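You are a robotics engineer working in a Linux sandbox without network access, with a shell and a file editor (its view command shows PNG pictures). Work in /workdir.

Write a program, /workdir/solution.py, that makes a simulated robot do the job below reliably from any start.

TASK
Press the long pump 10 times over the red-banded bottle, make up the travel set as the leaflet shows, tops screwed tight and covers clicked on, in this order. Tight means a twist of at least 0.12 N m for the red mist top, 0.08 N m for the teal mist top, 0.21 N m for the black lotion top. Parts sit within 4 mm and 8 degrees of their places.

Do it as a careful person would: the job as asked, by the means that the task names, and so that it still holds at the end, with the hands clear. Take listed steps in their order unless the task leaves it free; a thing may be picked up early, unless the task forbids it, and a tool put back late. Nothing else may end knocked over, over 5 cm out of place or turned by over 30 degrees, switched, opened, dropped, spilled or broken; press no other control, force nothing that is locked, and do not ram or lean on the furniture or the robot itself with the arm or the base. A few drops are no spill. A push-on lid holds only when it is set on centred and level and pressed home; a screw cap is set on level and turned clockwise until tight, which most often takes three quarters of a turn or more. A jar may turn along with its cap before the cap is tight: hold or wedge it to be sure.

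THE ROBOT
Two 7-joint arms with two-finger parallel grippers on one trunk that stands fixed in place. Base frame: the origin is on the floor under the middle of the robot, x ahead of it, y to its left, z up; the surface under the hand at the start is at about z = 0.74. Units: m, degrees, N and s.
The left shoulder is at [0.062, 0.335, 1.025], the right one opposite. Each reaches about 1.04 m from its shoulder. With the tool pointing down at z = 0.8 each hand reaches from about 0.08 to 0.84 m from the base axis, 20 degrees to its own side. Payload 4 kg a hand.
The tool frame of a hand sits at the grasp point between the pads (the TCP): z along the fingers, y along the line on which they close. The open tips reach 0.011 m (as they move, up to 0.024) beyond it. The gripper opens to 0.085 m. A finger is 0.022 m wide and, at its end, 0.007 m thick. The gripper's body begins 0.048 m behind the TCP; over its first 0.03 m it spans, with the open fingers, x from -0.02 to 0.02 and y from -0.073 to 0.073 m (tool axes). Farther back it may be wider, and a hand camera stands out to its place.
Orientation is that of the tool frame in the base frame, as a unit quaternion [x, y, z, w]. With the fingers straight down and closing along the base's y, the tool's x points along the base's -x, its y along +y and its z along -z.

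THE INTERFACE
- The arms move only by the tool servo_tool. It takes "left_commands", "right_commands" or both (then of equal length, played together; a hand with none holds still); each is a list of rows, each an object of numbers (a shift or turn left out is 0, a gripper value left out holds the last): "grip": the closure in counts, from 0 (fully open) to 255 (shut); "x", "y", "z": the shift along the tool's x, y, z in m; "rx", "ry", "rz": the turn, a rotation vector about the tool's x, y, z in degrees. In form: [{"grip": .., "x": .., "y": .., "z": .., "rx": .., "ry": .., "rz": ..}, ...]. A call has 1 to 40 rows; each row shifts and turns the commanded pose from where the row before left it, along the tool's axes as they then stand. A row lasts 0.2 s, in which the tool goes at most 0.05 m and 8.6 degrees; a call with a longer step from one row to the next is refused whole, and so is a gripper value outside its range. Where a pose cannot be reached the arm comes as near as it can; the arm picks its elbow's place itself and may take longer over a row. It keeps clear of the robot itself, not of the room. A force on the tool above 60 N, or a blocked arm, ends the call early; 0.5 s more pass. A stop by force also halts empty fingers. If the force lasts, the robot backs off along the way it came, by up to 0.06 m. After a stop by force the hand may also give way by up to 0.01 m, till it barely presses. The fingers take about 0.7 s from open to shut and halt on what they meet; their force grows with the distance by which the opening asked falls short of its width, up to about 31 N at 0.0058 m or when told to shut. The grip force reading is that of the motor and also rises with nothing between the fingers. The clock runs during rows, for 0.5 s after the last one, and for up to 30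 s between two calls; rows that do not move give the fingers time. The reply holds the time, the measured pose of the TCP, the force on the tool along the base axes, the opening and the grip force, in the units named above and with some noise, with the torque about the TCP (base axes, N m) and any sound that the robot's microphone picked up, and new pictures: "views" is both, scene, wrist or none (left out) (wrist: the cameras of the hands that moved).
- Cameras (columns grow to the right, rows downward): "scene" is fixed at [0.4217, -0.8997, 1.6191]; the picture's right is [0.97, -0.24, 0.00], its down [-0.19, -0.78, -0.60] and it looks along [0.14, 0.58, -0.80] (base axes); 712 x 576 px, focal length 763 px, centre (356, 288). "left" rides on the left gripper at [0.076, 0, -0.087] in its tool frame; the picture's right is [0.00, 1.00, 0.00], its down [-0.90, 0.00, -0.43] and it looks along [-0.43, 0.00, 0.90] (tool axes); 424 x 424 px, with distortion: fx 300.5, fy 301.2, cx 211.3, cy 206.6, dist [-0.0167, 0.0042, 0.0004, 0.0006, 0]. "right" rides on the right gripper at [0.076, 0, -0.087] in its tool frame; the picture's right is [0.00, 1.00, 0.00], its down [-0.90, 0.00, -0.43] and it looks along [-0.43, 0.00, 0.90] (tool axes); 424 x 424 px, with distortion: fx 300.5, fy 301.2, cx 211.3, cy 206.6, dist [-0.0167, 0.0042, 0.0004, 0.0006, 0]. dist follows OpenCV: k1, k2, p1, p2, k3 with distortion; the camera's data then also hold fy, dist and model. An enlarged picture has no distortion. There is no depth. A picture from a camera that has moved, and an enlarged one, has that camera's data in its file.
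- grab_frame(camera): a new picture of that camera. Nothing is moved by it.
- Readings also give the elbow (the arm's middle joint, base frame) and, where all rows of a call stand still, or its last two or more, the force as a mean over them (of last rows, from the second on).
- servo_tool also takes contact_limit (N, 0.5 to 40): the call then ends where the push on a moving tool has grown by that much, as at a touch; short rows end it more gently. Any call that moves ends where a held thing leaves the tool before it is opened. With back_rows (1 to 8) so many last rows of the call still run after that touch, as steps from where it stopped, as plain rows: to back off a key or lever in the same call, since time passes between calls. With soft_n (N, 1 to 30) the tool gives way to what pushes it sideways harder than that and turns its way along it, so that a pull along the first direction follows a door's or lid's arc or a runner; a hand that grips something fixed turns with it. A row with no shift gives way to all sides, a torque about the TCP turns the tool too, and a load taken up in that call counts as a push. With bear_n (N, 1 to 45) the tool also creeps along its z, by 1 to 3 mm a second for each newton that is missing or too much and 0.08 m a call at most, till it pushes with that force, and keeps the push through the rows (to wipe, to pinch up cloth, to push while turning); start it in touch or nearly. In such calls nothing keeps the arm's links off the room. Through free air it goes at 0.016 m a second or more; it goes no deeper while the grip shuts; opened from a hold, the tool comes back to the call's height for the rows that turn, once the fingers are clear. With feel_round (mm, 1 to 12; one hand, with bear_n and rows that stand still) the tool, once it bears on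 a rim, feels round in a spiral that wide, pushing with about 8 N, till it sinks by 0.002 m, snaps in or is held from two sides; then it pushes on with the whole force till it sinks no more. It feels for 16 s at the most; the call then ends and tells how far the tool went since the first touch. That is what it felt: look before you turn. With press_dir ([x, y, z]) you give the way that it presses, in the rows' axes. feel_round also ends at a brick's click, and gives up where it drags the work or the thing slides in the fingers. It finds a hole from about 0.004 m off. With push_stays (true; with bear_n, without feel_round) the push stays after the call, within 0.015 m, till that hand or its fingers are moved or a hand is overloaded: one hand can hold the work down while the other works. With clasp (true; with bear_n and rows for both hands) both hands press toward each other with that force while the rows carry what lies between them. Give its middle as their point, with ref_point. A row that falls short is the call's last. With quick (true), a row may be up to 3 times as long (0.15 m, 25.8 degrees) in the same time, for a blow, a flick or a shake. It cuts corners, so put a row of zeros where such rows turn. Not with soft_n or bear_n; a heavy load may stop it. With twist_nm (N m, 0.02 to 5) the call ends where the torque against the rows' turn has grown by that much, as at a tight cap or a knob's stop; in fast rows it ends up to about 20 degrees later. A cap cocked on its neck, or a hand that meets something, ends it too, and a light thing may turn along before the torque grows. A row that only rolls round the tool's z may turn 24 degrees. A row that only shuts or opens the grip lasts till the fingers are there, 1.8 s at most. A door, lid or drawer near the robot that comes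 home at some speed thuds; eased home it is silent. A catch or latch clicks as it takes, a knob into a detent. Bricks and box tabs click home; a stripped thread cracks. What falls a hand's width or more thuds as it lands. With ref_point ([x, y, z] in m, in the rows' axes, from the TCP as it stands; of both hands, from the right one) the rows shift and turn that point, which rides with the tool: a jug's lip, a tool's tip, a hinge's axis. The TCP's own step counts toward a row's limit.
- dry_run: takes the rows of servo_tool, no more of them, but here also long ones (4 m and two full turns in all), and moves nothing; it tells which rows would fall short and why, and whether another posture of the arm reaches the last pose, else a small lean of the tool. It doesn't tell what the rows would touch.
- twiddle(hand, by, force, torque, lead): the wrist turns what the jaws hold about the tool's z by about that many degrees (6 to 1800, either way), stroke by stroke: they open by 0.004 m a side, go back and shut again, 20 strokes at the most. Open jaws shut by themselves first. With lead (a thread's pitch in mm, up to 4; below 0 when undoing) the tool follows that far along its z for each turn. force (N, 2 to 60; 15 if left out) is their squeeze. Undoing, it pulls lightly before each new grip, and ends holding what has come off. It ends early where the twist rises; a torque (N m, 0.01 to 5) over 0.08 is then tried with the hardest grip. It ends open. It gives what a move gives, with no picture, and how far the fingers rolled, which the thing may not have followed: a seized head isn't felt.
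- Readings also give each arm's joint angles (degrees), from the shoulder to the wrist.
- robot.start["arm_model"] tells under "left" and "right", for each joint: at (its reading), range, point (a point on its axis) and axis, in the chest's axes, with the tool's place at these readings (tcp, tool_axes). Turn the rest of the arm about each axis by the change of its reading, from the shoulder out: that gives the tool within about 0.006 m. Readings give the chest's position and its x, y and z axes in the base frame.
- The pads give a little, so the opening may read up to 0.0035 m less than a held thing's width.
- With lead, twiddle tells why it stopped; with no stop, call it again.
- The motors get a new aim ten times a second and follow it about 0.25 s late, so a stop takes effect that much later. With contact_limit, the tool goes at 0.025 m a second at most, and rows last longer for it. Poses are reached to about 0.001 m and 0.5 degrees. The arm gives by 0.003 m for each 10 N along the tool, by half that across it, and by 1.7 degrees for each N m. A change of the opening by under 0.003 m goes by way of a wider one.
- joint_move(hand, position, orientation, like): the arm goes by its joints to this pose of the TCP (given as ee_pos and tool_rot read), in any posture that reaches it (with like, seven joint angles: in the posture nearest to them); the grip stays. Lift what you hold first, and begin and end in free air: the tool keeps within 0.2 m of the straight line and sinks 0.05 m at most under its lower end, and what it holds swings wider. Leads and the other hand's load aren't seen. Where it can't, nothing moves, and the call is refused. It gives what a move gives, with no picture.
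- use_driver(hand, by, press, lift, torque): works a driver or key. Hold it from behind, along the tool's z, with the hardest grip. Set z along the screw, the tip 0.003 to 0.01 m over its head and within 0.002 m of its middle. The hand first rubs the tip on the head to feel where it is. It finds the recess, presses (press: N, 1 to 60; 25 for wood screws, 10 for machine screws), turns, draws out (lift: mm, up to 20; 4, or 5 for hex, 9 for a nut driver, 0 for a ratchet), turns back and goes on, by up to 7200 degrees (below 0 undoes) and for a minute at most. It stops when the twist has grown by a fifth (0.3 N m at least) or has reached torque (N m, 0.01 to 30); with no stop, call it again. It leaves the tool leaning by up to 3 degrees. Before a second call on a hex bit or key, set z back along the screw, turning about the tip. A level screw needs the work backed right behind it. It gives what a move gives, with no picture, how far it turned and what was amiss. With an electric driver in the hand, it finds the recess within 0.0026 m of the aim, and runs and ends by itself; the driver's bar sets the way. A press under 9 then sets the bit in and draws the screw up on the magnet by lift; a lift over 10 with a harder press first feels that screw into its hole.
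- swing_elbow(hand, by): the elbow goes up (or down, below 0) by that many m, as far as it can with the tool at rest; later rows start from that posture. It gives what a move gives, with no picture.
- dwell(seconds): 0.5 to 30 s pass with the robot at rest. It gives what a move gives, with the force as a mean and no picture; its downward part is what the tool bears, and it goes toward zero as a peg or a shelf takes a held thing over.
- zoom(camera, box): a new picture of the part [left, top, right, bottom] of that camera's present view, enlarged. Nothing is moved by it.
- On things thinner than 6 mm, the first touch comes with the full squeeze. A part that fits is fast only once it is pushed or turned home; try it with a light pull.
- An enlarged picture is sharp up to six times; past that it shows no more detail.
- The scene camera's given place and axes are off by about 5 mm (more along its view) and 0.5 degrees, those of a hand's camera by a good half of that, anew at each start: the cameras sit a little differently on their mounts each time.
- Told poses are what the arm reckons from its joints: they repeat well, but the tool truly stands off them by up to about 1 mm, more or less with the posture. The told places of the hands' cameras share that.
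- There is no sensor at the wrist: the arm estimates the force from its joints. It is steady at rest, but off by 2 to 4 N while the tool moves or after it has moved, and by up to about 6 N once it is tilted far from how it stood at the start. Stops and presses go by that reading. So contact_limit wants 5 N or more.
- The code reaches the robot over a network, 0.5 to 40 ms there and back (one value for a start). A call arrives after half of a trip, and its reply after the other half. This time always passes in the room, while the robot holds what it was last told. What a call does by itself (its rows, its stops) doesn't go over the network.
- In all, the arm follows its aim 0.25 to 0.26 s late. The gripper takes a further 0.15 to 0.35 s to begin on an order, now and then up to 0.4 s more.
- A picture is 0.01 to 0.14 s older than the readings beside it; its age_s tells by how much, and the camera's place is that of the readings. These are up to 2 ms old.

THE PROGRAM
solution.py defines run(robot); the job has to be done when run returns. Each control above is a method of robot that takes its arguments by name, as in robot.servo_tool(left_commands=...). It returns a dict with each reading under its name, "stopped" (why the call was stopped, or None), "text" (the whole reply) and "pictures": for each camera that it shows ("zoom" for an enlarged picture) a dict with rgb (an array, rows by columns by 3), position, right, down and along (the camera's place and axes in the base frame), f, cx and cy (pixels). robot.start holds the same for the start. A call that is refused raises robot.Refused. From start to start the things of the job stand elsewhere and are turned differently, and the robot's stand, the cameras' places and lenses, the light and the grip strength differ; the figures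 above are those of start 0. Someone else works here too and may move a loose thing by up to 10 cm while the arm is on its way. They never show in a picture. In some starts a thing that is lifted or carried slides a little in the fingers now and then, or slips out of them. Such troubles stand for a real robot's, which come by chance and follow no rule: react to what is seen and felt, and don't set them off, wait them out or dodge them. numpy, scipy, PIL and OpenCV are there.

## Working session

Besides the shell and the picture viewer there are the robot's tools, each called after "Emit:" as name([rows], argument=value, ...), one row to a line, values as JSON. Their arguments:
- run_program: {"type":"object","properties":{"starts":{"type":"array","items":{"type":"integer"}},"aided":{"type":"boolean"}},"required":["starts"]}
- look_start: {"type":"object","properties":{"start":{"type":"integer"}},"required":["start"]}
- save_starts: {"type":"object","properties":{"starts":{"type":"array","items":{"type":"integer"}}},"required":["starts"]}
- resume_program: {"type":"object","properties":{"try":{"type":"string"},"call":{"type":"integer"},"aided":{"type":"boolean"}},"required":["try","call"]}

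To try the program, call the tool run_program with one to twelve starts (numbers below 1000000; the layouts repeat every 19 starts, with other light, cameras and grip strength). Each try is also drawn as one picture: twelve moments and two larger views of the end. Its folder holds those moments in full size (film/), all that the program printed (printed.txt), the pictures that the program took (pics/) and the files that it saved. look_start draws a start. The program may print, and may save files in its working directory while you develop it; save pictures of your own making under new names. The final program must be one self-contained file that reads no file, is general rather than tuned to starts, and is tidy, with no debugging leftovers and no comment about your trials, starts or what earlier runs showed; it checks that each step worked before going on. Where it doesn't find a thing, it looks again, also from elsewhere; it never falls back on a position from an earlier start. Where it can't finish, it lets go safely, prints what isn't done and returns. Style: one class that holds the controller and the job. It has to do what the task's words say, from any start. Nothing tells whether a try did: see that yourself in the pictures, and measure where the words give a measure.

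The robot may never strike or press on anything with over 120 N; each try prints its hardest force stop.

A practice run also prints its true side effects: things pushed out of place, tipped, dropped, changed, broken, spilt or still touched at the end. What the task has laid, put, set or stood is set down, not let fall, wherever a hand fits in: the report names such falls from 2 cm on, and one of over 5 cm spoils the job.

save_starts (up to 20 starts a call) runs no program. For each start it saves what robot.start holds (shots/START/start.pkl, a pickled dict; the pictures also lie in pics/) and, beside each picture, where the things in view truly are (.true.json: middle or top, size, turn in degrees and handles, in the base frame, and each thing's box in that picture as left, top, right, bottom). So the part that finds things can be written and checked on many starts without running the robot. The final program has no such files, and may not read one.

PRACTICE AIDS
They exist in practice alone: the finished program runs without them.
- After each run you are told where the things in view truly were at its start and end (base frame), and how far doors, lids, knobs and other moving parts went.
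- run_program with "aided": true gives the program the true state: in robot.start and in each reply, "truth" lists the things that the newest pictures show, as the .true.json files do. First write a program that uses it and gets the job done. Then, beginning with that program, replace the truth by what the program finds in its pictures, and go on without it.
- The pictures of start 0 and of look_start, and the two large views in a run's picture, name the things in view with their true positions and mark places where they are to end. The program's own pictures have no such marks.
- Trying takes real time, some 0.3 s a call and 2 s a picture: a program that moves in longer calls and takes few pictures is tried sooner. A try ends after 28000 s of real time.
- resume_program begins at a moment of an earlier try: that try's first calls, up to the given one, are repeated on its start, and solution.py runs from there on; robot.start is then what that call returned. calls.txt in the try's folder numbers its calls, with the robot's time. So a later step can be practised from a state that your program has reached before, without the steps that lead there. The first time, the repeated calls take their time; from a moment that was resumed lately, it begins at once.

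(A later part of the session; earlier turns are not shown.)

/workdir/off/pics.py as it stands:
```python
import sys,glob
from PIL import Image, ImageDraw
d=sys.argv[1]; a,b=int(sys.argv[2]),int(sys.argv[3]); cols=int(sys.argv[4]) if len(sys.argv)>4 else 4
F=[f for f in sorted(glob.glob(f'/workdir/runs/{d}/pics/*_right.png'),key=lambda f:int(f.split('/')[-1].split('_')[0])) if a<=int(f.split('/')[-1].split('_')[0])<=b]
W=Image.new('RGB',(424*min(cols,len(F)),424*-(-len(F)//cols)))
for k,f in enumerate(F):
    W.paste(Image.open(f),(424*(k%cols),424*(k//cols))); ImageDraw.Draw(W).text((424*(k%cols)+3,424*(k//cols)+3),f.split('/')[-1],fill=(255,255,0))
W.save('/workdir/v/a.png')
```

Emit:
run_program(starts=[89,90,91,110,57,58,59,60,61,62,63,64])

```text
start 89: the program ran to its end; ended at 324 s after 242 calls; force stops 5, the hardest at 72 N; side effects: spilled 24 ml or g; something was spilt; picture: runs/034_start89/film.png
truly, at the start (base frame, m): long pump middle [0.633, -0.622, 0.94], slid to -0.0 (shut 0.0, open 0.02); red-banded bottle middle [0.555, -0.488, 0.785], turned -154.0 degrees; bamboo caddy middle [0.359, -0.437, 0.755], turned -48.0 degrees; teal-banded bottle middle [0.572, -0.313, 0.785], turned 136.0 degrees; black-banded bottle middle [0.629, -0.392, 0.785], turned 15.0 degrees; balm jar middle [0.622, -0.482, 0.762], turned 53.0 degrees; red mist top middle [0.644, -0.22, 0.794], turned -169.0 degrees; red cover middle [0.527, -0.243, 0.754], turned 11.0 degrees; teal mist top middle [0.654, -0.267, 0.794], turned -169.0 degrees; teal cover middle [0.534, -0.175, 0.754], turned 11.0 degrees; black lotion top middle [0.635, -0.173, 0.793], turned -169.0 degrees; red arcade button middle [0.52, -0.015, 0.754], turned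 0.0 degrees; blue arcade button middle [0.52, -0.075, 0.754], turned 0.0 degrees; black lotion pump middle [0.63, -0.174, 0.851], slid to -0.0 (shut 0.0, open 0.006); red arcade button middle [0.58, -0.015, 0.754], turned 0.0 degrees; yellow arcade button middle [0.58, -0.075, 0.754], turned 0.0 degrees
truly, at the end (base frame, m): long pump middle [0.634, -0.622, 0.94], slid to -0.0 (shut 0.0, open 0.02); red-banded bottle middle [0.283, -0.407, 0.791], turned -89.0 degrees; bamboo caddy middle [0.355, -0.388, 0.755], turned 14.0 degrees; teal-banded bottle middle [0.41, -0.504, 0.756], turned 50.0 degrees; black-banded bottle middle [0.629, -0.392, 0.785], turned 15.0 degrees; balm jar middle [0.622, -0.482, 0.762], turned 53.0 degrees; red mist top middle [0.644, -0.22, 0.794], turned -169.0 degrees; red cover middle [0.527, -0.243, 0.754], turned 11.0 degrees; teal mist top middle [0.654, -0.267, 0.794], turned -169.0 degrees; teal cover middle [0.534, -0.175, 0.754], turned 11.0 degrees; black lotion top middle [0.635, -0.173, 0.793], turned -169.0 degrees; long-spouted pump top middle [0.647, -0.628, 0.829], turned -114.0 degrees; round sanitiser bottle middle [0.647, -0.628, 0.819], turned -114.0 degrees; teal mist button middle [0.654, -0.267, 0.851], slid to -0.0 (shut 0.0, open 0.005); red mist button middle [0.644, -0.22, 0.851], slid to -0.0 (shut 0.0, open 0.005); black lotion pump middle [0.63, -0.174, 0.851], slid to -0.0 (shut 0.0, open 0.006)
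truly, parts that move: long pump slides from 0 (shut) to 20 (open) mm: -0 at the start, -0 to 20 on the way, -0 at the end; black lotion pump slides from 0 (shut) to 6 (open) mm: -0 at the start, -0 to -0 on the way, -0 at the end; teal mist button slides from 0 (shut) to 5 (open) mm: -0 at the start, -0 to -0 on the way, -0 at the end; red mist button slides from 0 (shut) to 5 (open) mm: -0 at the start, -0 to -0 on the way, -0 at the end
placing the caddy: the caddy slipped out of the fingers
the teal bottle: the teal bottle met something on its way down
the teal bottle: the teal bottle met something on its way down
the teal bottle: the right hand fell short: stopped in row 7 (right hand): the force on the tool passed its limit at 60 N (the readings are from after the stop); the commanded pose is now the measured one
the teal bottle: the caddy has been moved
the teal bottle: the right hand fell short: stopped in row 1 (right hand): the force on the tool passed its limit at 68 N (the readings are from after the stop); the commanded pose is now the measured one
the teal bottle: the teal bottle met something on its way down
the teal bottle: the right hand fell short: stopped in row 7 (right hand): the force on the tool passed its limit at 72 N (the readings are from after the stop); the commanded pose is now the measured one
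the teal bottle: the caddy has been moved
taking the hands clear: the teal bottle did not come down on the table
taking the hands clear: the teal bottle did not come down on the table
Not done: the teal bottle, the black bottle, bringing the left hand in, the red top, the teal top, the black top, taking the left hand away, turning the lotion spout, the red cover, the teal cover, the jar, checking the set

start 90: the program ran to its end; ended at 760 s after 515 calls; force stops 0; side effects: none; picture: runs/034_start90/film.png
truly, at the start (base frame, m): long pump middle [0.687, -0.676, 0.94], slid to -0.0 (shut 0.0, open 0.02); red-banded bottle middle [0.491, -0.744, 0.785], turned 4.0 degrees; bamboo caddy middle [0.561, -0.411, 0.755], turned 99.0 degrees; teal-banded bottle middle [0.443, -0.477, 0.785], turned -77.0 degrees; black-banded bottle middle [0.611, -0.577, 0.785], turned -85.0 degrees; balm jar middle [0.424, -0.403, 0.762], turned 169.0 degrees; red mist top middle [0.665, -0.271, 0.794], turned 180.0 degrees; red cover middle [0.545, -0.27, 0.754], turned 0.0 degrees; teal mist top middle [0.665, -0.319, 0.794], turned 180.0 degrees; teal cover middle [0.566, -0.205, 0.754], turned 0.0 degrees; black lotion top middle [0.666, -0.223, 0.793], turned 180.0 degrees
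truly, at the end (base frame, m): long pump middle [0.688, -0.676, 0.94], slid to -0.0 (shut 0.0, open 0.02); red-banded bottle middle [0.325, -0.267, 0.791], turned 10.0 degrees; bamboo caddy middle [0.393, -0.24, 0.755], turned 23.0 degrees; teal-banded bottle middle [0.37, -0.249, 0.791], turned -77.0 degrees; black-banded bottle middle [0.412, -0.231, 0.791], turned -150.0 degrees; balm jar middle [0.462, -0.211, 0.768], turned 169.0 degrees; red mist top middle [0.325, -0.267, 0.799], turned -45.0 degrees; red cover middle [0.325, -0.267, 0.853], turned 0.0 degrees; teal mist top middle [0.37, -0.249, 0.799], turned -24.0 degrees; teal cover middle [0.37, -0.249, 0.853], turned -1.0 degrees; black lotion top middle [0.412, -0.231, 0.798], turned 25.0 degrees; teal mist button middle [0.37, -0.249, 0.857], slid to -0.0 (shut 0.0, open 0.005); black lotion pump middle [0.417, -0.228, 0.857], slid to -0.0 (shut 0.0, open 0.006); red mist button middle [0.325, -0.267, 0.857], slid to -0.0 (shut 0.0, open 0.005); arcade stick case middle [0.605, 0.125, 0.787], turned -90.0 degrees; blue arcade button middle [0.52, -0.125, 0.754], turned 0.0 degrees
truly, parts that move: long pump slides from 0 (shut) to 20 (open) mm: -0 at the start, -0 to 20 on the way, -0 at the end; teal mist button slides from 0 (shut) to 5 (open) mm: -0 at the start, -0 to -0 on the way, -0 at the end; red mist button slides from 0 (shut) to 5 (open) mm: -0 at the start, -0 to -0 on the way, -0 at the end; black lotion pump slides from 0 (shut) to 6 (open) mm: -0 at the start, -0 to -0 on the way, -0 at the end
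The travel set is made up.

start 91: the program ran to its end; ended at 735 s after 494 calls; force stops 0; side effects: none; picture: runs/034_start91/film.png
truly, at the start (base frame, m): long pump middle [0.741, -0.561, 0.94], slid to -0.0 (shut 0.0, open 0.02); red-banded bottle middle [0.673, -0.451, 0.785], turned 163.0 degrees; bamboo caddy middle [0.685, -0.357, 0.755], turned -168.0 degrees; teal-banded bottle middle [0.485, -0.525, 0.785], turned 63.0 degrees; black-banded bottle middle [0.491, -0.418, 0.785], turned -171.0 degrees; balm jar middle [0.439, -0.342, 0.762], turned -31.0 degrees; red mist top middle [0.629, -0.172, 0.794], turned -163.0 degrees; red cover middle [0.514, -0.208, 0.754], turned 17.0 degrees; teal mist top middle [0.643, -0.218, 0.794], turned -163.0 degrees; teal cover middle [0.514, -0.14, 0.754], turned 17.0 degrees; black lotion top middle [0.614, -0.126, 0.793], turned -163.0 degrees; black lotion pump middle [0.609, -0.128, 0.851], slid to -0.0 (shut 0.0, open 0.006); red mist button middle [0.629, -0.172, 0.851], slid to -0.0 (shut 0.0, open 0.005); teal mist button middle [0.643, -0.218, 0.851], slid to -0.0 (shut 0.0, open 0.005); blue arcade button middle [0.57, -0.025, 0.754], turned 0.0 degrees; red arcade button middle [0.57, 0.035, 0.754], turned 0.0 degrees
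truly, at the end (base frame, m): long pump middle [0.742, -0.562, 0.94], slid to -0.0 (shut 0.0, open 0.02); red-banded bottle middle [0.353, -0.077, 0.791], turned 149.0 degrees; bamboo caddy middle [0.425, -0.061, 0.755], turned 13.0 degrees; teal-banded bottle middle [0.399, -0.067, 0.791], turned 57.0 degrees; black-banded bottle middle [0.446, -0.056, 0.791], turned 170.0 degrees; balm jar middle [0.497, -0.044, 0.768], turned -32.0 degrees; red mist top middle [0.353, -0.077, 0.799], turned -88.0 degrees; red cover middle [0.353, -0.077, 0.853], turned 17.0 degrees; teal mist top middle [0.399, -0.067, 0.799], turned 10.0 degrees; teal cover middle [0.399, -0.067, 0.853], turned 17.0 degrees; black lotion top middle [0.446, -0.056, 0.798], turned 15.0 degrees; teal mist button middle [0.399, -0.067, 0.857], slid to -0.0 (shut 0.0, open 0.005); red mist button middle [0.353, -0.077, 0.857], slid to -0.0 (shut 0.0, open 0.005); black lotion pump middle [0.451, -0.054, 0.857], slid to -0.0 (shut 0.0, open 0.006); blue arcade button middle [0.57, -0.025, 0.754], turned 0.0 degrees; red arcade button middle [0.57, 0.035, 0.754], turned 0.0 degrees
truly, parts that move: long pump slides from 0 (shut) to 20 (open) mm: -0 at the start, -0 to 20 on the way, -0 at the end; black lotion pump slides from 0 (shut) to 6 (open) mm: -0 at the start, -0 to -0 on the way, -0 at the end; red mist button slides from 0 (shut) to 5 (open) mm: -0 at the start, -0 to -0 on the way, -0 at the end; teal mist button slides from 0 (shut) to 5 (open) mm: -0 at the start, -0 to -0 on the way, -0 at the end
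The travel set is made up.

start 110: the program ran to its end; ended at 700 s after 480 calls; force stops 0; side effects: none; picture: runs/034_start110/film.png
truly, at the start (base frame, m): long pump middle [0.741, -0.561, 0.94], slid to -0.0 (shut 0.0, open 0.02); red-banded bottle middle [0.673, -0.451, 0.785], turned 163.0 degrees; bamboo caddy middle [0.685, -0.357, 0.755], turned -168.0 degrees; teal-banded bottle middle [0.485, -0.525, 0.785], turned 63.0 degrees; black-banded bottle middle [0.491, -0.418, 0.785], turned -171.0 degrees; balm jar middle [0.439, -0.342, 0.762], turned -31.0 degrees; red mist top middle [0.629, -0.172, 0.794], turned -163.0 degrees; red cover middle [0.514, -0.208, 0.754], turned 17.0 degrees; teal mist top middle [0.643, -0.218, 0.794], turned -163.0 degrees; teal cover middle [0.514, -0.14, 0.754], turned 17.0 degrees; black lotion top middle [0.614, -0.126, 0.793], turned -163.0 degrees
truly, at the end (base frame, m): long pump middle [0.742, -0.562, 0.94], slid to -0.0 (shut 0.0, open 0.02); red-banded bottle middle [0.355, -0.079, 0.791], turned 151.0 degrees; bamboo caddy middle [0.429, -0.062, 0.755], turned 14.0 degrees; teal-banded bottle middle [0.402, -0.068, 0.791], turned 61.0 degrees; black-banded bottle middle [0.449, -0.056, 0.791], turned 169.0 degrees; balm jar middle [0.501, -0.044, 0.768], turned -31.0 degrees; red mist top middle [0.355, -0.079, 0.799], turned -61.0 degrees; red cover middle [0.355, -0.079, 0.853], turned 17.0 degrees; teal mist top middle [0.402, -0.068, 0.799], turned 10.0 degrees; teal cover middle [0.402, -0.068, 0.853], turned 19.0 degrees; black lotion top middle [0.449, -0.056, 0.798], turned 14.0 degrees; teal mist button middle [0.402, -0.068, 0.857], slid to -0.0 (shut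 0.0, open 0.005); black lotion pump middle [0.454, -0.055, 0.857], slid to -0.0 (shut 0.0, open 0.006); red mist button middle [0.355, -0.079, 0.857], slid to -0.0 (shut 0.0, open 0.005); blue arcade button middle [0.57, -0.025, 0.754], turned 0.0 degrees; red arcade button middle [0.57, 0.035, 0.754], turned 0.0 degrees
truly, parts that move: long pump slides from 0 (shut) to 20 (open) mm: -0 at the start, -0 to 20 on the way, -0 at the end; teal mist button slides from 0 (shut) to 5 (open) mm: -0 at the start, -0 to -0 on the way, -0 at the end; red mist button slides from 0 (shut) to 5 (open) mm: -0 at the start, -0 to -0 on the way, -0 at the end; black lotion pump slides from 0 (shut) to 6 (open) mm: -0 at the start, -0 to -0 on the way, -0 at the end
The travel set is made up.

start 57: the program ran to its end; ended at 728 s after 479 calls; force stops 0; side effects: none; picture: runs/034_start57/film.png
truly, at the start (base frame, m): long pump middle [0.697, -0.552, 0.94], slid to -0.0 (shut 0.0, open 0.02); red-banded bottle middle [0.561, -0.416, 0.785], turned 106.0 degrees; bamboo caddy middle [0.522, -0.209, 0.755], turned -113.0 degrees; teal-banded bottle middle [0.558, -0.612, 0.785], turned -61.0 degrees; black-banded bottle middle [0.49, -0.431, 0.785], turned 143.0 degrees; balm jar middle [0.697, -0.321, 0.762], turned -174.0 degrees; red mist top middle [0.75, -0.197, 0.794], turned 175.0 degrees; red cover middle [0.631, -0.186, 0.754], turned -5.0 degrees; teal mist top middle [0.746, -0.245, 0.794], turned 175.0 degrees; teal cover middle [0.657, -0.123, 0.754], turned -5.0 degrees; black lotion top middle [0.755, -0.149, 0.793], turned 175.0 degrees; blue arcade button middle [0.57, -0.025, 0.754], turned 0.0 degrees; red arcade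 button middle [0.57, 0.035, 0.754], turned 0.0 degrees; black lotion pump middle [0.749, -0.149, 0.851], slid to -0.0 (shut 0.0, open 0.006); yellow arcade button middle [0.63, -0.025, 0.754], turned 0.0 degrees; red arcade button middle [0.63, 0.035, 0.754], turned 0.0 degrees
truly, at the end (base frame, m): long pump middle [0.698, -0.552, 0.94], slid to -0.0 (shut 0.0, open 0.02); red-banded bottle middle [0.408, -0.319, 0.791], turned 138.0 degrees; bamboo caddy middle [0.472, -0.281, 0.755], turned 31.0 degrees; teal-banded bottle middle [0.449, -0.294, 0.791], turned -73.0 degrees; black-banded bottle middle [0.49, -0.269, 0.791], turned 126.0 degrees; balm jar middle [0.536, -0.244, 0.768], turned 155.0 degrees; red mist top middle [0.408, -0.319, 0.799], turned -14.0 degrees; red cover middle [0.408, -0.319, 0.853], turned -6.0 degrees; teal mist top middle [0.449, -0.294, 0.799], turned -8.0 degrees; teal cover middle [0.449, -0.294, 0.853], turned -6.0 degrees; black lotion top middle [0.49, -0.269, 0.798], turned 32.0 degrees; teal mist button middle [0.449, -0.294, 0.857], slid to -0.0 (shut 0.0, open 0.005); black lotion pump middle [0.495, -0.266, 0.857], slid to -0.0 (shut 0.0, open 0.006); red mist button middle [0.408, -0.319, 0.857], slid to -0.0 (shut 0.0, open 0.005); arcade stick case middle [0.655, 0.225, 0.787], turned -90.0 degrees; red arcade button middle [0.57, 0.035, 0.754], turned 0.0 degrees
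truly, parts that move: long pump slides from 0 (shut) to 20 (open) mm: -0 at the start, -0 to 20 on the way, -0 at the end; black lotion pump slides from 0 (shut) to 6 (open) mm: -0 at the start, -0 to -0 on the way, -0 at the end; teal mist button slides from 0 (shut) to 5 (open) mm: -0 at the start, -0 to -0 on the way, -0 at the end; red mist button slides from 0 (shut) to 5 (open) mm: -0 at the start, -0 to -0 on the way, -0 at the end
The travel set is made up.

start 58: the program ran to its end; ended at 886 s after 628 calls; force stops 0; side effects: none; picture: runs/034_start58/film.png
truly, at the start (base frame, m): long pump middle [0.685, -0.608, 0.94], slid to -0.0 (shut 0.0, open 0.02); red-banded bottle middle [0.459, -0.363, 0.785], turned -103.0 degrees; bamboo caddy middle [0.65, -0.434, 0.755], turned 153.0 degrees; teal-banded bottle middle [0.409, -0.696, 0.785], turned 130.0 degrees; black-banded bottle middle [0.512, -0.671, 0.785], turned -158.0 degrees; balm jar middle [0.719, -0.11, 0.762], turned -166.0 degrees; red mist top middle [0.662, -0.257, 0.794], turned 174.0 degrees; red cover middle [0.543, -0.244, 0.754], turned -6.0 degrees; teal mist top middle [0.657, -0.304, 0.794], turned 174.0 degrees; teal cover middle [0.569, -0.181, 0.754], turned -6.0 degrees; black lotion top middle [0.667, -0.209, 0.793], turned 174.0 degrees; blue arcade button middle [0.52, -0.075, 0.754], turned 0.0 degrees; red arcade button middle [0.52, -0.015, 0.754], turned 0.0 degrees; black lotion pump middle [0.662, -0.208, 0.851], slid to -0.0 (shut 0.0, open 0.006); yellow arcade button middle [0.58, -0.075, 0.754], turned 0.0 degrees; red arcade button middle [0.58, -0.015, 0.754], turned 0.0 degrees
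truly, at the end (base frame, m): long pump middle [0.686, -0.608, 0.94], slid to -0.0 (shut 0.0, open 0.02); red-banded bottle middle [0.551, -0.421, 0.791], turned -107.0 degrees; bamboo caddy middle [0.487, -0.461, 0.755], turned -150.0 degrees; teal-banded bottle middle [0.509, -0.446, 0.791], turned 105.0 degrees; black-banded bottle middle [0.468, -0.472, 0.791], turned 180.0 degrees; balm jar middle [0.423, -0.499, 0.768], turned -173.0 degrees; red mist top middle [0.551, -0.421, 0.799], turned -37.0 degrees; red cover middle [0.551, -0.421, 0.853], turned -6.0 degrees; teal mist top middle [0.509, -0.446, 0.799], turned -25.0 degrees; teal cover middle [0.509, -0.446, 0.853], turned -7.0 degrees; black lotion top middle [0.468, -0.472, 0.798], turned -149.0 degrees; black lotion pump middle [0.463, -0.474, 0.857], slid to -0.0 (shut 0.0, open 0.006); teal mist button middle [0.509, -0.446, 0.857], slid to -0.0 (shut 0.0, open 0.005); red mist button middle [0.551, -0.421, 0.857], slid to -0.0 (shut 0.0, open 0.005); arcade stick case middle [0.605, 0.175, 0.787], turned -90.0 degrees; long-spouted pump top middle [0.693, -0.621, 0.829], turned -149.0 degrees
truly, parts that move: long pump slides from 0 (shut) to 20 (open) mm: -0 at the start, -0 to 20 on the way, -0 at the end; black lotion pump slides from 0 (shut) to 6 (open) mm: -0 at the start, -0 to -0 on the way, -0 at the end; teal mist button slides from 0 (shut) to 5 (open) mm: -0 at the start, -0 to -0 on the way, -0 at the end; red mist button slides from 0 (shut) to 5 (open) mm: -0 at the start, -0 to -0 on the way, -0 at the end
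The travel set is made up.

start 59: the program ran to its end; ended at 726 s after 501 calls; force stops 0; side effects: none; picture: runs/034_start59/film.png
truly, at the start (base frame, m): long pump middle [0.684, -0.553, 0.94], slid to -0.0 (shut 0.0, open 0.02); red-banded bottle middle [0.51, -0.68, 0.785], turned -37.0 degrees; bamboo caddy middle [0.514, -0.453, 0.755], turned -71.0 degrees; teal-banded bottle middle [0.655, -0.399, 0.785], turned 55.0 degrees; black-banded bottle middle [0.509, -0.194, 0.785], turned 45.0 degrees; balm jar middle [0.732, -0.438, 0.762], turned 174.0 degrees; red mist top middle [0.679, -0.193, 0.794], turned 179.0 degrees; red cover middle [0.559, -0.19, 0.754], turned -1.0 degrees; teal mist top middle [0.678, -0.241, 0.794], turned 179.0 degrees; teal cover middle [0.581, -0.125, 0.754], turned -1.0 degrees; black lotion top middle [0.68, -0.145, 0.793], turned 179.0 degrees; long-spouted pump top middle [0.687, -0.566, 0.829], turned -170.0 degrees
truly, at the end (base frame, m): long pump middle [0.685, -0.553, 0.94], slid to -0.0 (shut 0.0, open 0.02); red-banded bottle middle [0.552, -0.418, 0.791], turned -46.0 degrees; bamboo caddy middle [0.488, -0.459, 0.755], turned -149.0 degrees; teal-banded bottle middle [0.51, -0.444, 0.791], turned 45.0 degrees; black-banded bottle middle [0.47, -0.469, 0.791], turned -157.0 degrees; balm jar middle [0.426, -0.498, 0.768], turned -137.0 degrees; red mist top middle [0.552, -0.418, 0.799], turned -49.0 degrees; red cover middle [0.552, -0.418, 0.853], turned -3.0 degrees; teal mist top middle [0.51, -0.444, 0.799], turned -15.0 degrees; teal cover middle [0.51, -0.444, 0.853], turned -3.0 degrees; black lotion top middle [0.47, -0.469, 0.798], turned -148.0 degrees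; black lotion pump middle [0.466, -0.471, 0.857], slid to -0.0 (shut 0.0, open 0.006); teal mist button middle [0.51, -0.444, 0.857], slid to -0.0 (shut 0.0, open 0.005); red mist button middle [0.552, -0.418, 0.857], slid to -0.0 (shut 0.0, open 0.005); long-spouted pump top middle [0.688, -0.567, 0.829], turned -170.0 degrees; arcade stick case middle [0.605, 0.175, 0.787], turned -90.0 degrees
truly, parts that move: long pump slides from 0 (shut) to 20 (open) mm: -0 at the start, -0 to 20 on the way, -0 at the end; teal mist button slides from 0 (shut) to 5 (open) mm: -0 at the start, -0 to -0 on the way, -0 at the end; red mist button slides from 0 (shut) to 5 (open) mm: -0 at the start, -0 to -0 on the way, -0 at the end; black lotion pump slides from 0 (shut) to 6 (open) mm: -0 at the start, -0 to -0 on the way, -0 at the end
The travel set is made up.

start 60: the program ran to its end; ended at 803 s after 550 calls; force stops 0; side effects: none; picture: runs/034_start60/film.png
truly, at the start (base frame, m): long pump middle [0.791, -0.545, 0.94], slid to -0.0 (shut 0.0, open 0.02); red-banded bottle middle [0.478, -0.535, 0.785], turned -136.0 degrees; bamboo caddy middle [0.612, -0.342, 0.755], turned -97.0 degrees; teal-banded bottle middle [0.464, -0.384, 0.785], turned 33.0 degrees; black-banded bottle middle [0.66, -0.548, 0.785], turned 119.0 degrees; balm jar middle [0.574, -0.562, 0.762], turned -30.0 degrees; red mist top middle [0.724, -0.175, 0.794], turned 179.0 degrees; red cover middle [0.604, -0.172, 0.754], turned -1.0 degrees; teal mist top middle [0.723, -0.223, 0.794], turned 179.0 degrees; teal cover middle [0.626, -0.108, 0.754], turned -1.0 degrees; black lotion top middle [0.725, -0.127, 0.793], turned 179.0 degrees; black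 lotion pump middle [0.72, -0.127, 0.851], slid to -0.0 (shut 0.0, open 0.006); blue arcade button middle [0.57, -0.025, 0.754], turned 0.0 degrees; red arcade button middle [0.57, 0.035, 0.754], turned 0.0 degrees; red mist button middle [0.724, -0.175, 0.851], slid to -0.0 (shut 0.0, open 0.005); yellow arcade button middle [0.63, -0.025, 0.754], turned 0.0 degrees
truly, at the end (base frame, m): long pump middle [0.791, -0.545, 0.94], slid to -0.0 (shut 0.0, open 0.02); red-banded bottle middle [0.643, -0.361, 0.791], turned -68.0 degrees; bamboo caddy middle [0.583, -0.407, 0.755], turned -143.0 degrees; teal-banded bottle middle [0.604, -0.389, 0.791], turned 23.0 degrees; black-banded bottle middle [0.566, -0.42, 0.791], turned -105.0 degrees; balm jar middle [0.525, -0.452, 0.768], turned -30.0 degrees; red mist top middle [0.643, -0.361, 0.799], turned -14.0 degrees; red cover middle [0.642, -0.361, 0.853], turned -2.0 degrees; teal mist top middle [0.604, -0.389, 0.799], turned -7.0 degrees; teal cover middle [0.604, -0.389, 0.853], turned -2.0 degrees; black lotion top middle [0.566, -0.42, 0.798], turned -141.0 degrees; black lotion pump middle [0.562, -0.423, 0.857], slid to -0.0 (shut 0.0, open 0.006); teal mist button middle [0.604, -0.389, 0.857], slid to -0.0 (shut 0.0, open 0.005); red mist button middle [0.642, -0.361, 0.857], slid to -0.0 (shut 0.0, open 0.005); long-spouted pump top middle [0.804, -0.552, 0.829], turned -119.0 degrees; arcade stick case middle [0.655, 0.225, 0.787], turned -90.0 degrees
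truly, parts that move: long pump slides from 0 (shut) to 20 (open) mm: -0 at the start, -0 to 20 on the way, -0 at the end; black lotion pump slides from 0 (shut) to 6 (open) mm: -0 at the start, -0 to -0 on the way, -0 at the end; red mist button slides from 0 (shut) to 5 (open) mm: -0 at the start, -0 to -0 on the way, -0 at the end; teal mist button slides from 0 (shut) to 5 (open) mm: -0 at the start, -0 to -0 on the way, -0 at the end
The travel set is made up.

start 61: the program ran to its end; ended at 960 s after 678 calls; force stops 0; side effects: none; picture: runs/034_start61/film.png
truly, at the start (base frame, m): long pump middle [0.773, -0.634, 0.94], slid to -0.0 (shut 0.0, open 0.02); red-banded bottle middle [0.666, -0.559, 0.785], turned -178.0 degrees; bamboo caddy middle [0.58, -0.372, 0.755], turned -141.0 degrees; teal-banded bottle middle [0.588, -0.581, 0.785], turned 97.0 degrees; black-banded bottle middle [0.803, -0.462, 0.785], turned -35.0 degrees; balm jar middle [0.784, -0.334, 0.762], turned 177.0 degrees; red mist top middle [0.75, -0.187, 0.794], turned -176.0 degrees; red cover middle [0.63, -0.196, 0.754], turned 4.0 degrees; teal mist top middle [0.753, -0.235, 0.794], turned -176.0 degrees; teal cover middle [0.646, -0.129, 0.754], turned 4.0 degrees; black lotion top middle [0.747, -0.139, 0.793], turned -176.0 degrees
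truly, at the end (base frame, m): long pump middle [0.774, -0.635, 0.94], slid to -0.0 (shut 0.0, open 0.02); red-banded bottle middle [0.645, -0.336, 0.791], turned 174.0 degrees; bamboo caddy middle [0.587, -0.383, 0.755], turned -140.0 degrees; teal-banded bottle middle [0.606, -0.367, 0.791], turned 85.0 degrees; black-banded bottle middle [0.57, -0.398, 0.791], turned 123.0 degrees; balm jar middle [0.531, -0.432, 0.768], turned 177.0 degrees; red mist top middle [0.645, -0.336, 0.799], turned -17.0 degrees; red cover middle [0.645, -0.336, 0.853], turned 2.0 degrees; teal mist top middle [0.606, -0.367, 0.799], turned 8.0 degrees; teal cover middle [0.606, -0.367, 0.853], turned 52.0 degrees; black lotion top middle [0.57, -0.398, 0.798], turned -141.0 degrees; black lotion pump middle [0.566, -0.401, 0.857], slid to -0.0 (shut 0.0, open 0.006); teal mist button middle [0.606, -0.367, 0.857], slid to -0.0 (shut 0.0, open 0.005); red mist button middle [0.645, -0.336, 0.857], slid to -0.0 (shut 0.0, open 0.005); drying stand middle [0.75, -0.187, 0.78], turned -86.0 degrees; long-spouted pump top middle [0.779, -0.648, 0.829], turned -159.0 degrees
truly, parts that move: long pump slides from 0 (shut) to 20 (open) mm: -0 at the start, -0 to 20 on the way, -0 at the end; teal mist button slides from 0 (shut) to 5 (open) mm: -0 at the start, -0 to -0 on the way, -0 at the end; red mist button slides from 0 (shut) to 5 (open) mm: -0 at the start, -0 to -0 on the way, -0 at the end; black lotion pump slides from 0 (shut) to 6 (open) mm: -0 at the start, -0 to -0 on the way, -0 at the end
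the red top: the red top does not get tight
The travel set is made up.

start 62: the program ran to its end; ended at 797 s after 544 calls; force stops 0; side effects: none; picture: runs/034_start62/film.png
truly, at the start (base frame, m): long pump middle [0.645, -0.552, 0.94], slid to -0.0 (shut 0.0, open 0.02); red-banded bottle middle [0.454, -0.372, 0.785], turned -16.0 degrees; bamboo caddy middle [0.613, -0.394, 0.755], turned -178.0 degrees; teal-banded bottle middle [0.378, -0.336, 0.785], turned 157.0 degrees; black-banded bottle middle [0.309, -0.534, 0.785], turned 4.0 degrees; balm jar middle [0.538, -0.568, 0.762], turned -5.0 degrees; red mist top middle [0.569, -0.24, 0.794], turned 172.0 degrees; red cover middle [0.45, -0.224, 0.754], turned -8.0 degrees; teal mist top middle [0.562, -0.287, 0.794], turned 172.0 degrees; teal cover middle [0.479, -0.162, 0.754], turned -8.0 degrees; black lotion top middle [0.575, -0.192, 0.793], turned 172.0 degrees; black lotion pump middle [0.57, -0.192, 0.851], slid to -0.0 (shut 0.0, open 0.006); blue arcade button middle [0.52, -0.025, 0.754], turned 0.0 degrees; red mist button middle [0.569, -0.24, 0.851], slid to -0.0 (shut 0.0, open 0.005); red arcade button middle [0.52, 0.035, 0.754], turned 0.0 degrees; yellow arcade button middle [0.58, -0.025, 0.754], turned 0.0 degrees
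truly, at the end (base frame, m): long pump middle [0.646, -0.553, 0.94], slid to -0.0 (shut 0.0, open 0.02); red-banded bottle middle [0.399, -0.499, 0.791], turned -22.0 degrees; bamboo caddy middle [0.465, -0.463, 0.755], turned 29.0 degrees; teal-banded bottle middle [0.441, -0.475, 0.791], turned 136.0 degrees; black-banded bottle middle [0.483, -0.452, 0.791], turned -5.0 degrees; balm jar middle [0.528, -0.427, 0.768], turned -105.0 degrees; red mist top middle [0.399, -0.499, 0.799], turned -49.0 degrees; red cover middle [0.399, -0.499, 0.853], turned -27.0 degrees; teal mist top middle [0.441, -0.475, 0.799], turned -25.0 degrees; teal cover middle [0.441, -0.475, 0.853], turned -8.0 degrees; black lotion top middle [0.483, -0.452, 0.798], turned 31.0 degrees; teal mist button middle [0.441, -0.475, 0.857], slid to -0.0 (shut 0.0, open 0.005); black lotion pump middle [0.487, -0.449, 0.857], slid to -0.0 (shut 0.0, open 0.006); red mist button middle [0.399, -0.499, 0.857], slid to -0.0 (shut 0.0, open 0.005); long-spouted pump top middle [0.646, -0.567, 0.829], turned -179.0 degrees; arcade stick case middle [0.605, 0.225, 0.787], turned -90.0 degrees
truly, parts that move: long pump slides from 0 (shut) to 20 (open) mm: -0 at the start, -0 to 20 on the way, -0 at the end; black lotion pump slides from 0 (shut) to 6 (open) mm: -0 at the start, -0 to -0 on the way, -0 at the end; red mist button slides from 0 (shut) to 5 (open) mm: -0 at the start, -0 to -0 on the way, -0 at the end; teal mist button slides from 0 (shut) to 5 (open) mm: -0 at the start, -0 to -0 on the way, -0 at the end
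The travel set is made up.

start 63: the program ran to its end; ended at 781 s after 529 calls; force stops 0; side effects: none; picture: runs/034_start63/film.png
truly, at the start (base frame, m): long pump middle [0.741, -0.533, 0.94], slid to -0.0 (shut 0.0, open 0.02); red-banded bottle middle [0.486, -0.503, 0.785], turned -96.0 degrees; bamboo caddy middle [0.487, -0.347, 0.755], turned 120.0 degrees; teal-banded bottle middle [0.672, -0.459, 0.785], turned 108.0 degrees; black-banded bottle middle [0.758, -0.406, 0.785], turned -21.0 degrees; balm jar middle [0.734, -0.693, 0.762], turned 160.0 degrees; red mist top middle [0.729, -0.251, 0.794], turned 168.0 degrees; red cover middle [0.612, -0.227, 0.754], turned -12.0 degrees; teal mist top middle [0.72, -0.298, 0.794], turned 168.0 degrees; teal cover middle [0.644, -0.168, 0.754], turned -12.0 degrees; black lotion top middle [0.739, -0.204, 0.793], turned 168.0 degrees
truly, at the end (base frame, m): long pump middle [0.742, -0.533, 0.94], slid to -0.0 (shut 0.0, open 0.02); red-banded bottle middle [0.385, -0.382, 0.791], turned -125.0 degrees; bamboo caddy middle [0.449, -0.343, 0.755], turned 30.0 degrees; teal-banded bottle middle [0.428, -0.357, 0.791], turned 55.0 degrees; black-banded bottle middle [0.469, -0.331, 0.791], turned -29.0 degrees; balm jar middle [0.514, -0.306, 0.768], turned 89.0 degrees; red mist top middle [0.385, -0.382, 0.799], turned -54.0 degrees; red cover middle [0.385, -0.382, 0.853], turned -12.0 degrees; teal mist top middle [0.428, -0.357, 0.799], turned -27.0 degrees; teal cover middle [0.428, -0.357, 0.853], turned -12.0 degrees; black lotion top middle [0.469, -0.331, 0.798], turned 32.0 degrees; teal mist button middle [0.428, -0.357, 0.857], slid to -0.0 (shut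 0.0, open 0.005); black lotion pump middle [0.473, -0.328, 0.857], slid to -0.0 (shut 0.0, open 0.006); red mist button middle [0.385, -0.382, 0.857], slid to -0.0 (shut 0.0, open 0.005); arcade stick case middle [0.655, 0.175, 0.787], turned -90.0 degrees; red arcade button middle [0.57, -0.015, 0.754], turned 0.0 degrees
truly, parts that move: long pump slides from 0 (shut) to 20 (open) mm: -0 at the start, -0 to 20 on the way, -0 at the end; teal mist button slides from 0 (shut) to 5 (open) mm: -0 at the start, -0 to -0 on the way, -0 at the end; red mist button slides from 0 (shut) to 5 (open) mm: -0 at the start, -0 to -0 on the way, -0 at the end; black lotion pump slides from 0 (shut) to 6 (open) mm: -0 at the start, -0 to -0 on the way, -0 at the end
The travel set is made up.

start 64: the program ran to its end; ended at 785 s after 540 calls; force stops 0; side effects: none; picture: runs/034_start64/film.png
truly, at the start (base frame, m): long pump middle [0.732, -0.672, 0.94], slid to -0.0 (shut 0.0, open 0.02); red-banded bottle middle [0.471, -0.539, 0.785], turned 139.0 degrees; bamboo caddy middle [0.613, -0.447, 0.755], turned -89.0 degrees; teal-banded bottle middle [0.527, -0.559, 0.785], turned -79.0 degrees; black-banded bottle middle [0.609, -0.613, 0.785], turned -122.0 degrees; balm jar middle [0.721, -0.527, 0.762], turned -161.0 degrees; red mist top middle [0.722, -0.308, 0.794], turned 175.0 degrees; red cover middle [0.603, -0.297, 0.754], turned -5.0 degrees; teal mist top middle [0.718, -0.355, 0.794], turned 175.0 degrees; teal cover middle [0.629, -0.234, 0.754], turned -5.0 degrees; black lotion top middle [0.727, -0.26, 0.793], turned 175.0 degrees; red arcade button middle [0.57, -0.065, 0.754], turned 0.0 degrees; blue arcade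 button middle [0.57, -0.125, 0.754], turned 0.0 degrees; red arcade button middle [0.63, -0.065, 0.754], turned 0.0 degrees; yellow arcade button middle [0.63, -0.125, 0.754], turned 0.0 degrees
truly, at the end (base frame, m): long pump middle [0.732, -0.672, 0.94], slid to -0.0 (shut 0.0, open 0.02); red-banded bottle middle [0.579, -0.404, 0.791], turned 144.0 degrees; bamboo caddy middle [0.514, -0.441, 0.755], turned -151.0 degrees; teal-banded bottle middle [0.538, -0.427, 0.791], turned -76.0 degrees; black-banded bottle middle [0.496, -0.452, 0.791], turned 37.0 degrees; balm jar middle [0.449, -0.477, 0.768], turned -151.0 degrees; red mist top middle [0.579, -0.404, 0.799], turned -19.0 degrees; red cover middle [0.579, -0.404, 0.853], turned -6.0 degrees; teal mist top middle [0.538, -0.427, 0.799], turned -3.0 degrees; teal cover middle [0.538, -0.427, 0.853], turned -6.0 degrees; black lotion top middle [0.496, -0.452, 0.798], turned -151.0 degrees; black lotion pump middle [0.491, -0.455, 0.857], slid to -0.0 (shut 0.0, open 0.006); teal mist button middle [0.538, -0.427, 0.857], slid to -0.0 (shut 0.0, open 0.005); red mist button middle [0.579, -0.404, 0.857], slid to -0.0 (shut 0.0, open 0.005); arcade stick case middle [0.655, 0.125, 0.787], turned -90.0 degrees; drying stand middle [0.722, -0.308, 0.78], turned -95.0 degrees
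truly, parts that move: long pump slides from 0 (shut) to 20 (open) mm: -0 at the start, -0 to 20 on the way, -0 at the end; teal mist button slides from 0 (shut) to 5 (open) mm: -0 at the start, -0 to -0 on the way, -0 at the end; red mist button slides from 0 (shut) to 5 (open) mm: -0 at the start, -0 to -0 on the way, -0 at the end; black lotion pump slides from 0 (shut) to 6 (open) mm: -0 at the start, -0 to -0 on the way, -0 at the end
The travel set is made up.
```

View /workdir/runs/034_start89/film.png

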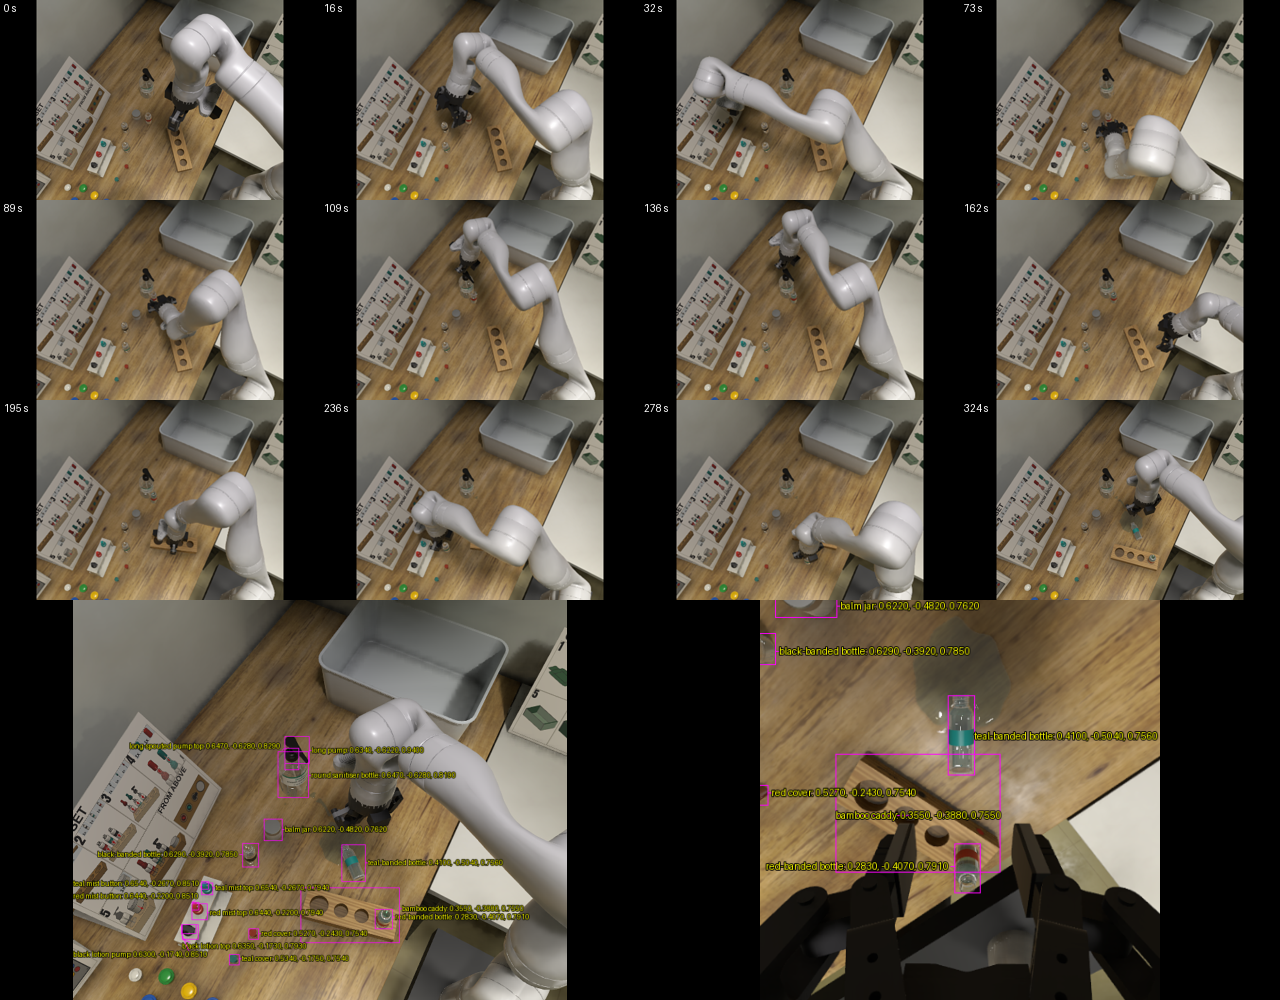

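```bash
cd /workdir; ls runs/034_start89/pics | grep right.png | sort -n | tr '\n' ' ' | sed 's/_right.png//g'; python3 off/pics.py 034_start89 105 205 5
```

```text
000 005 007 010 012 015 017 020 022 025 027 030 035 038 042 049 059 063 066 110 125 128 131 135 138 141 145 162 166 172 177 187 196 201 206 213 217 220 223 230 237 241 244 247 
```

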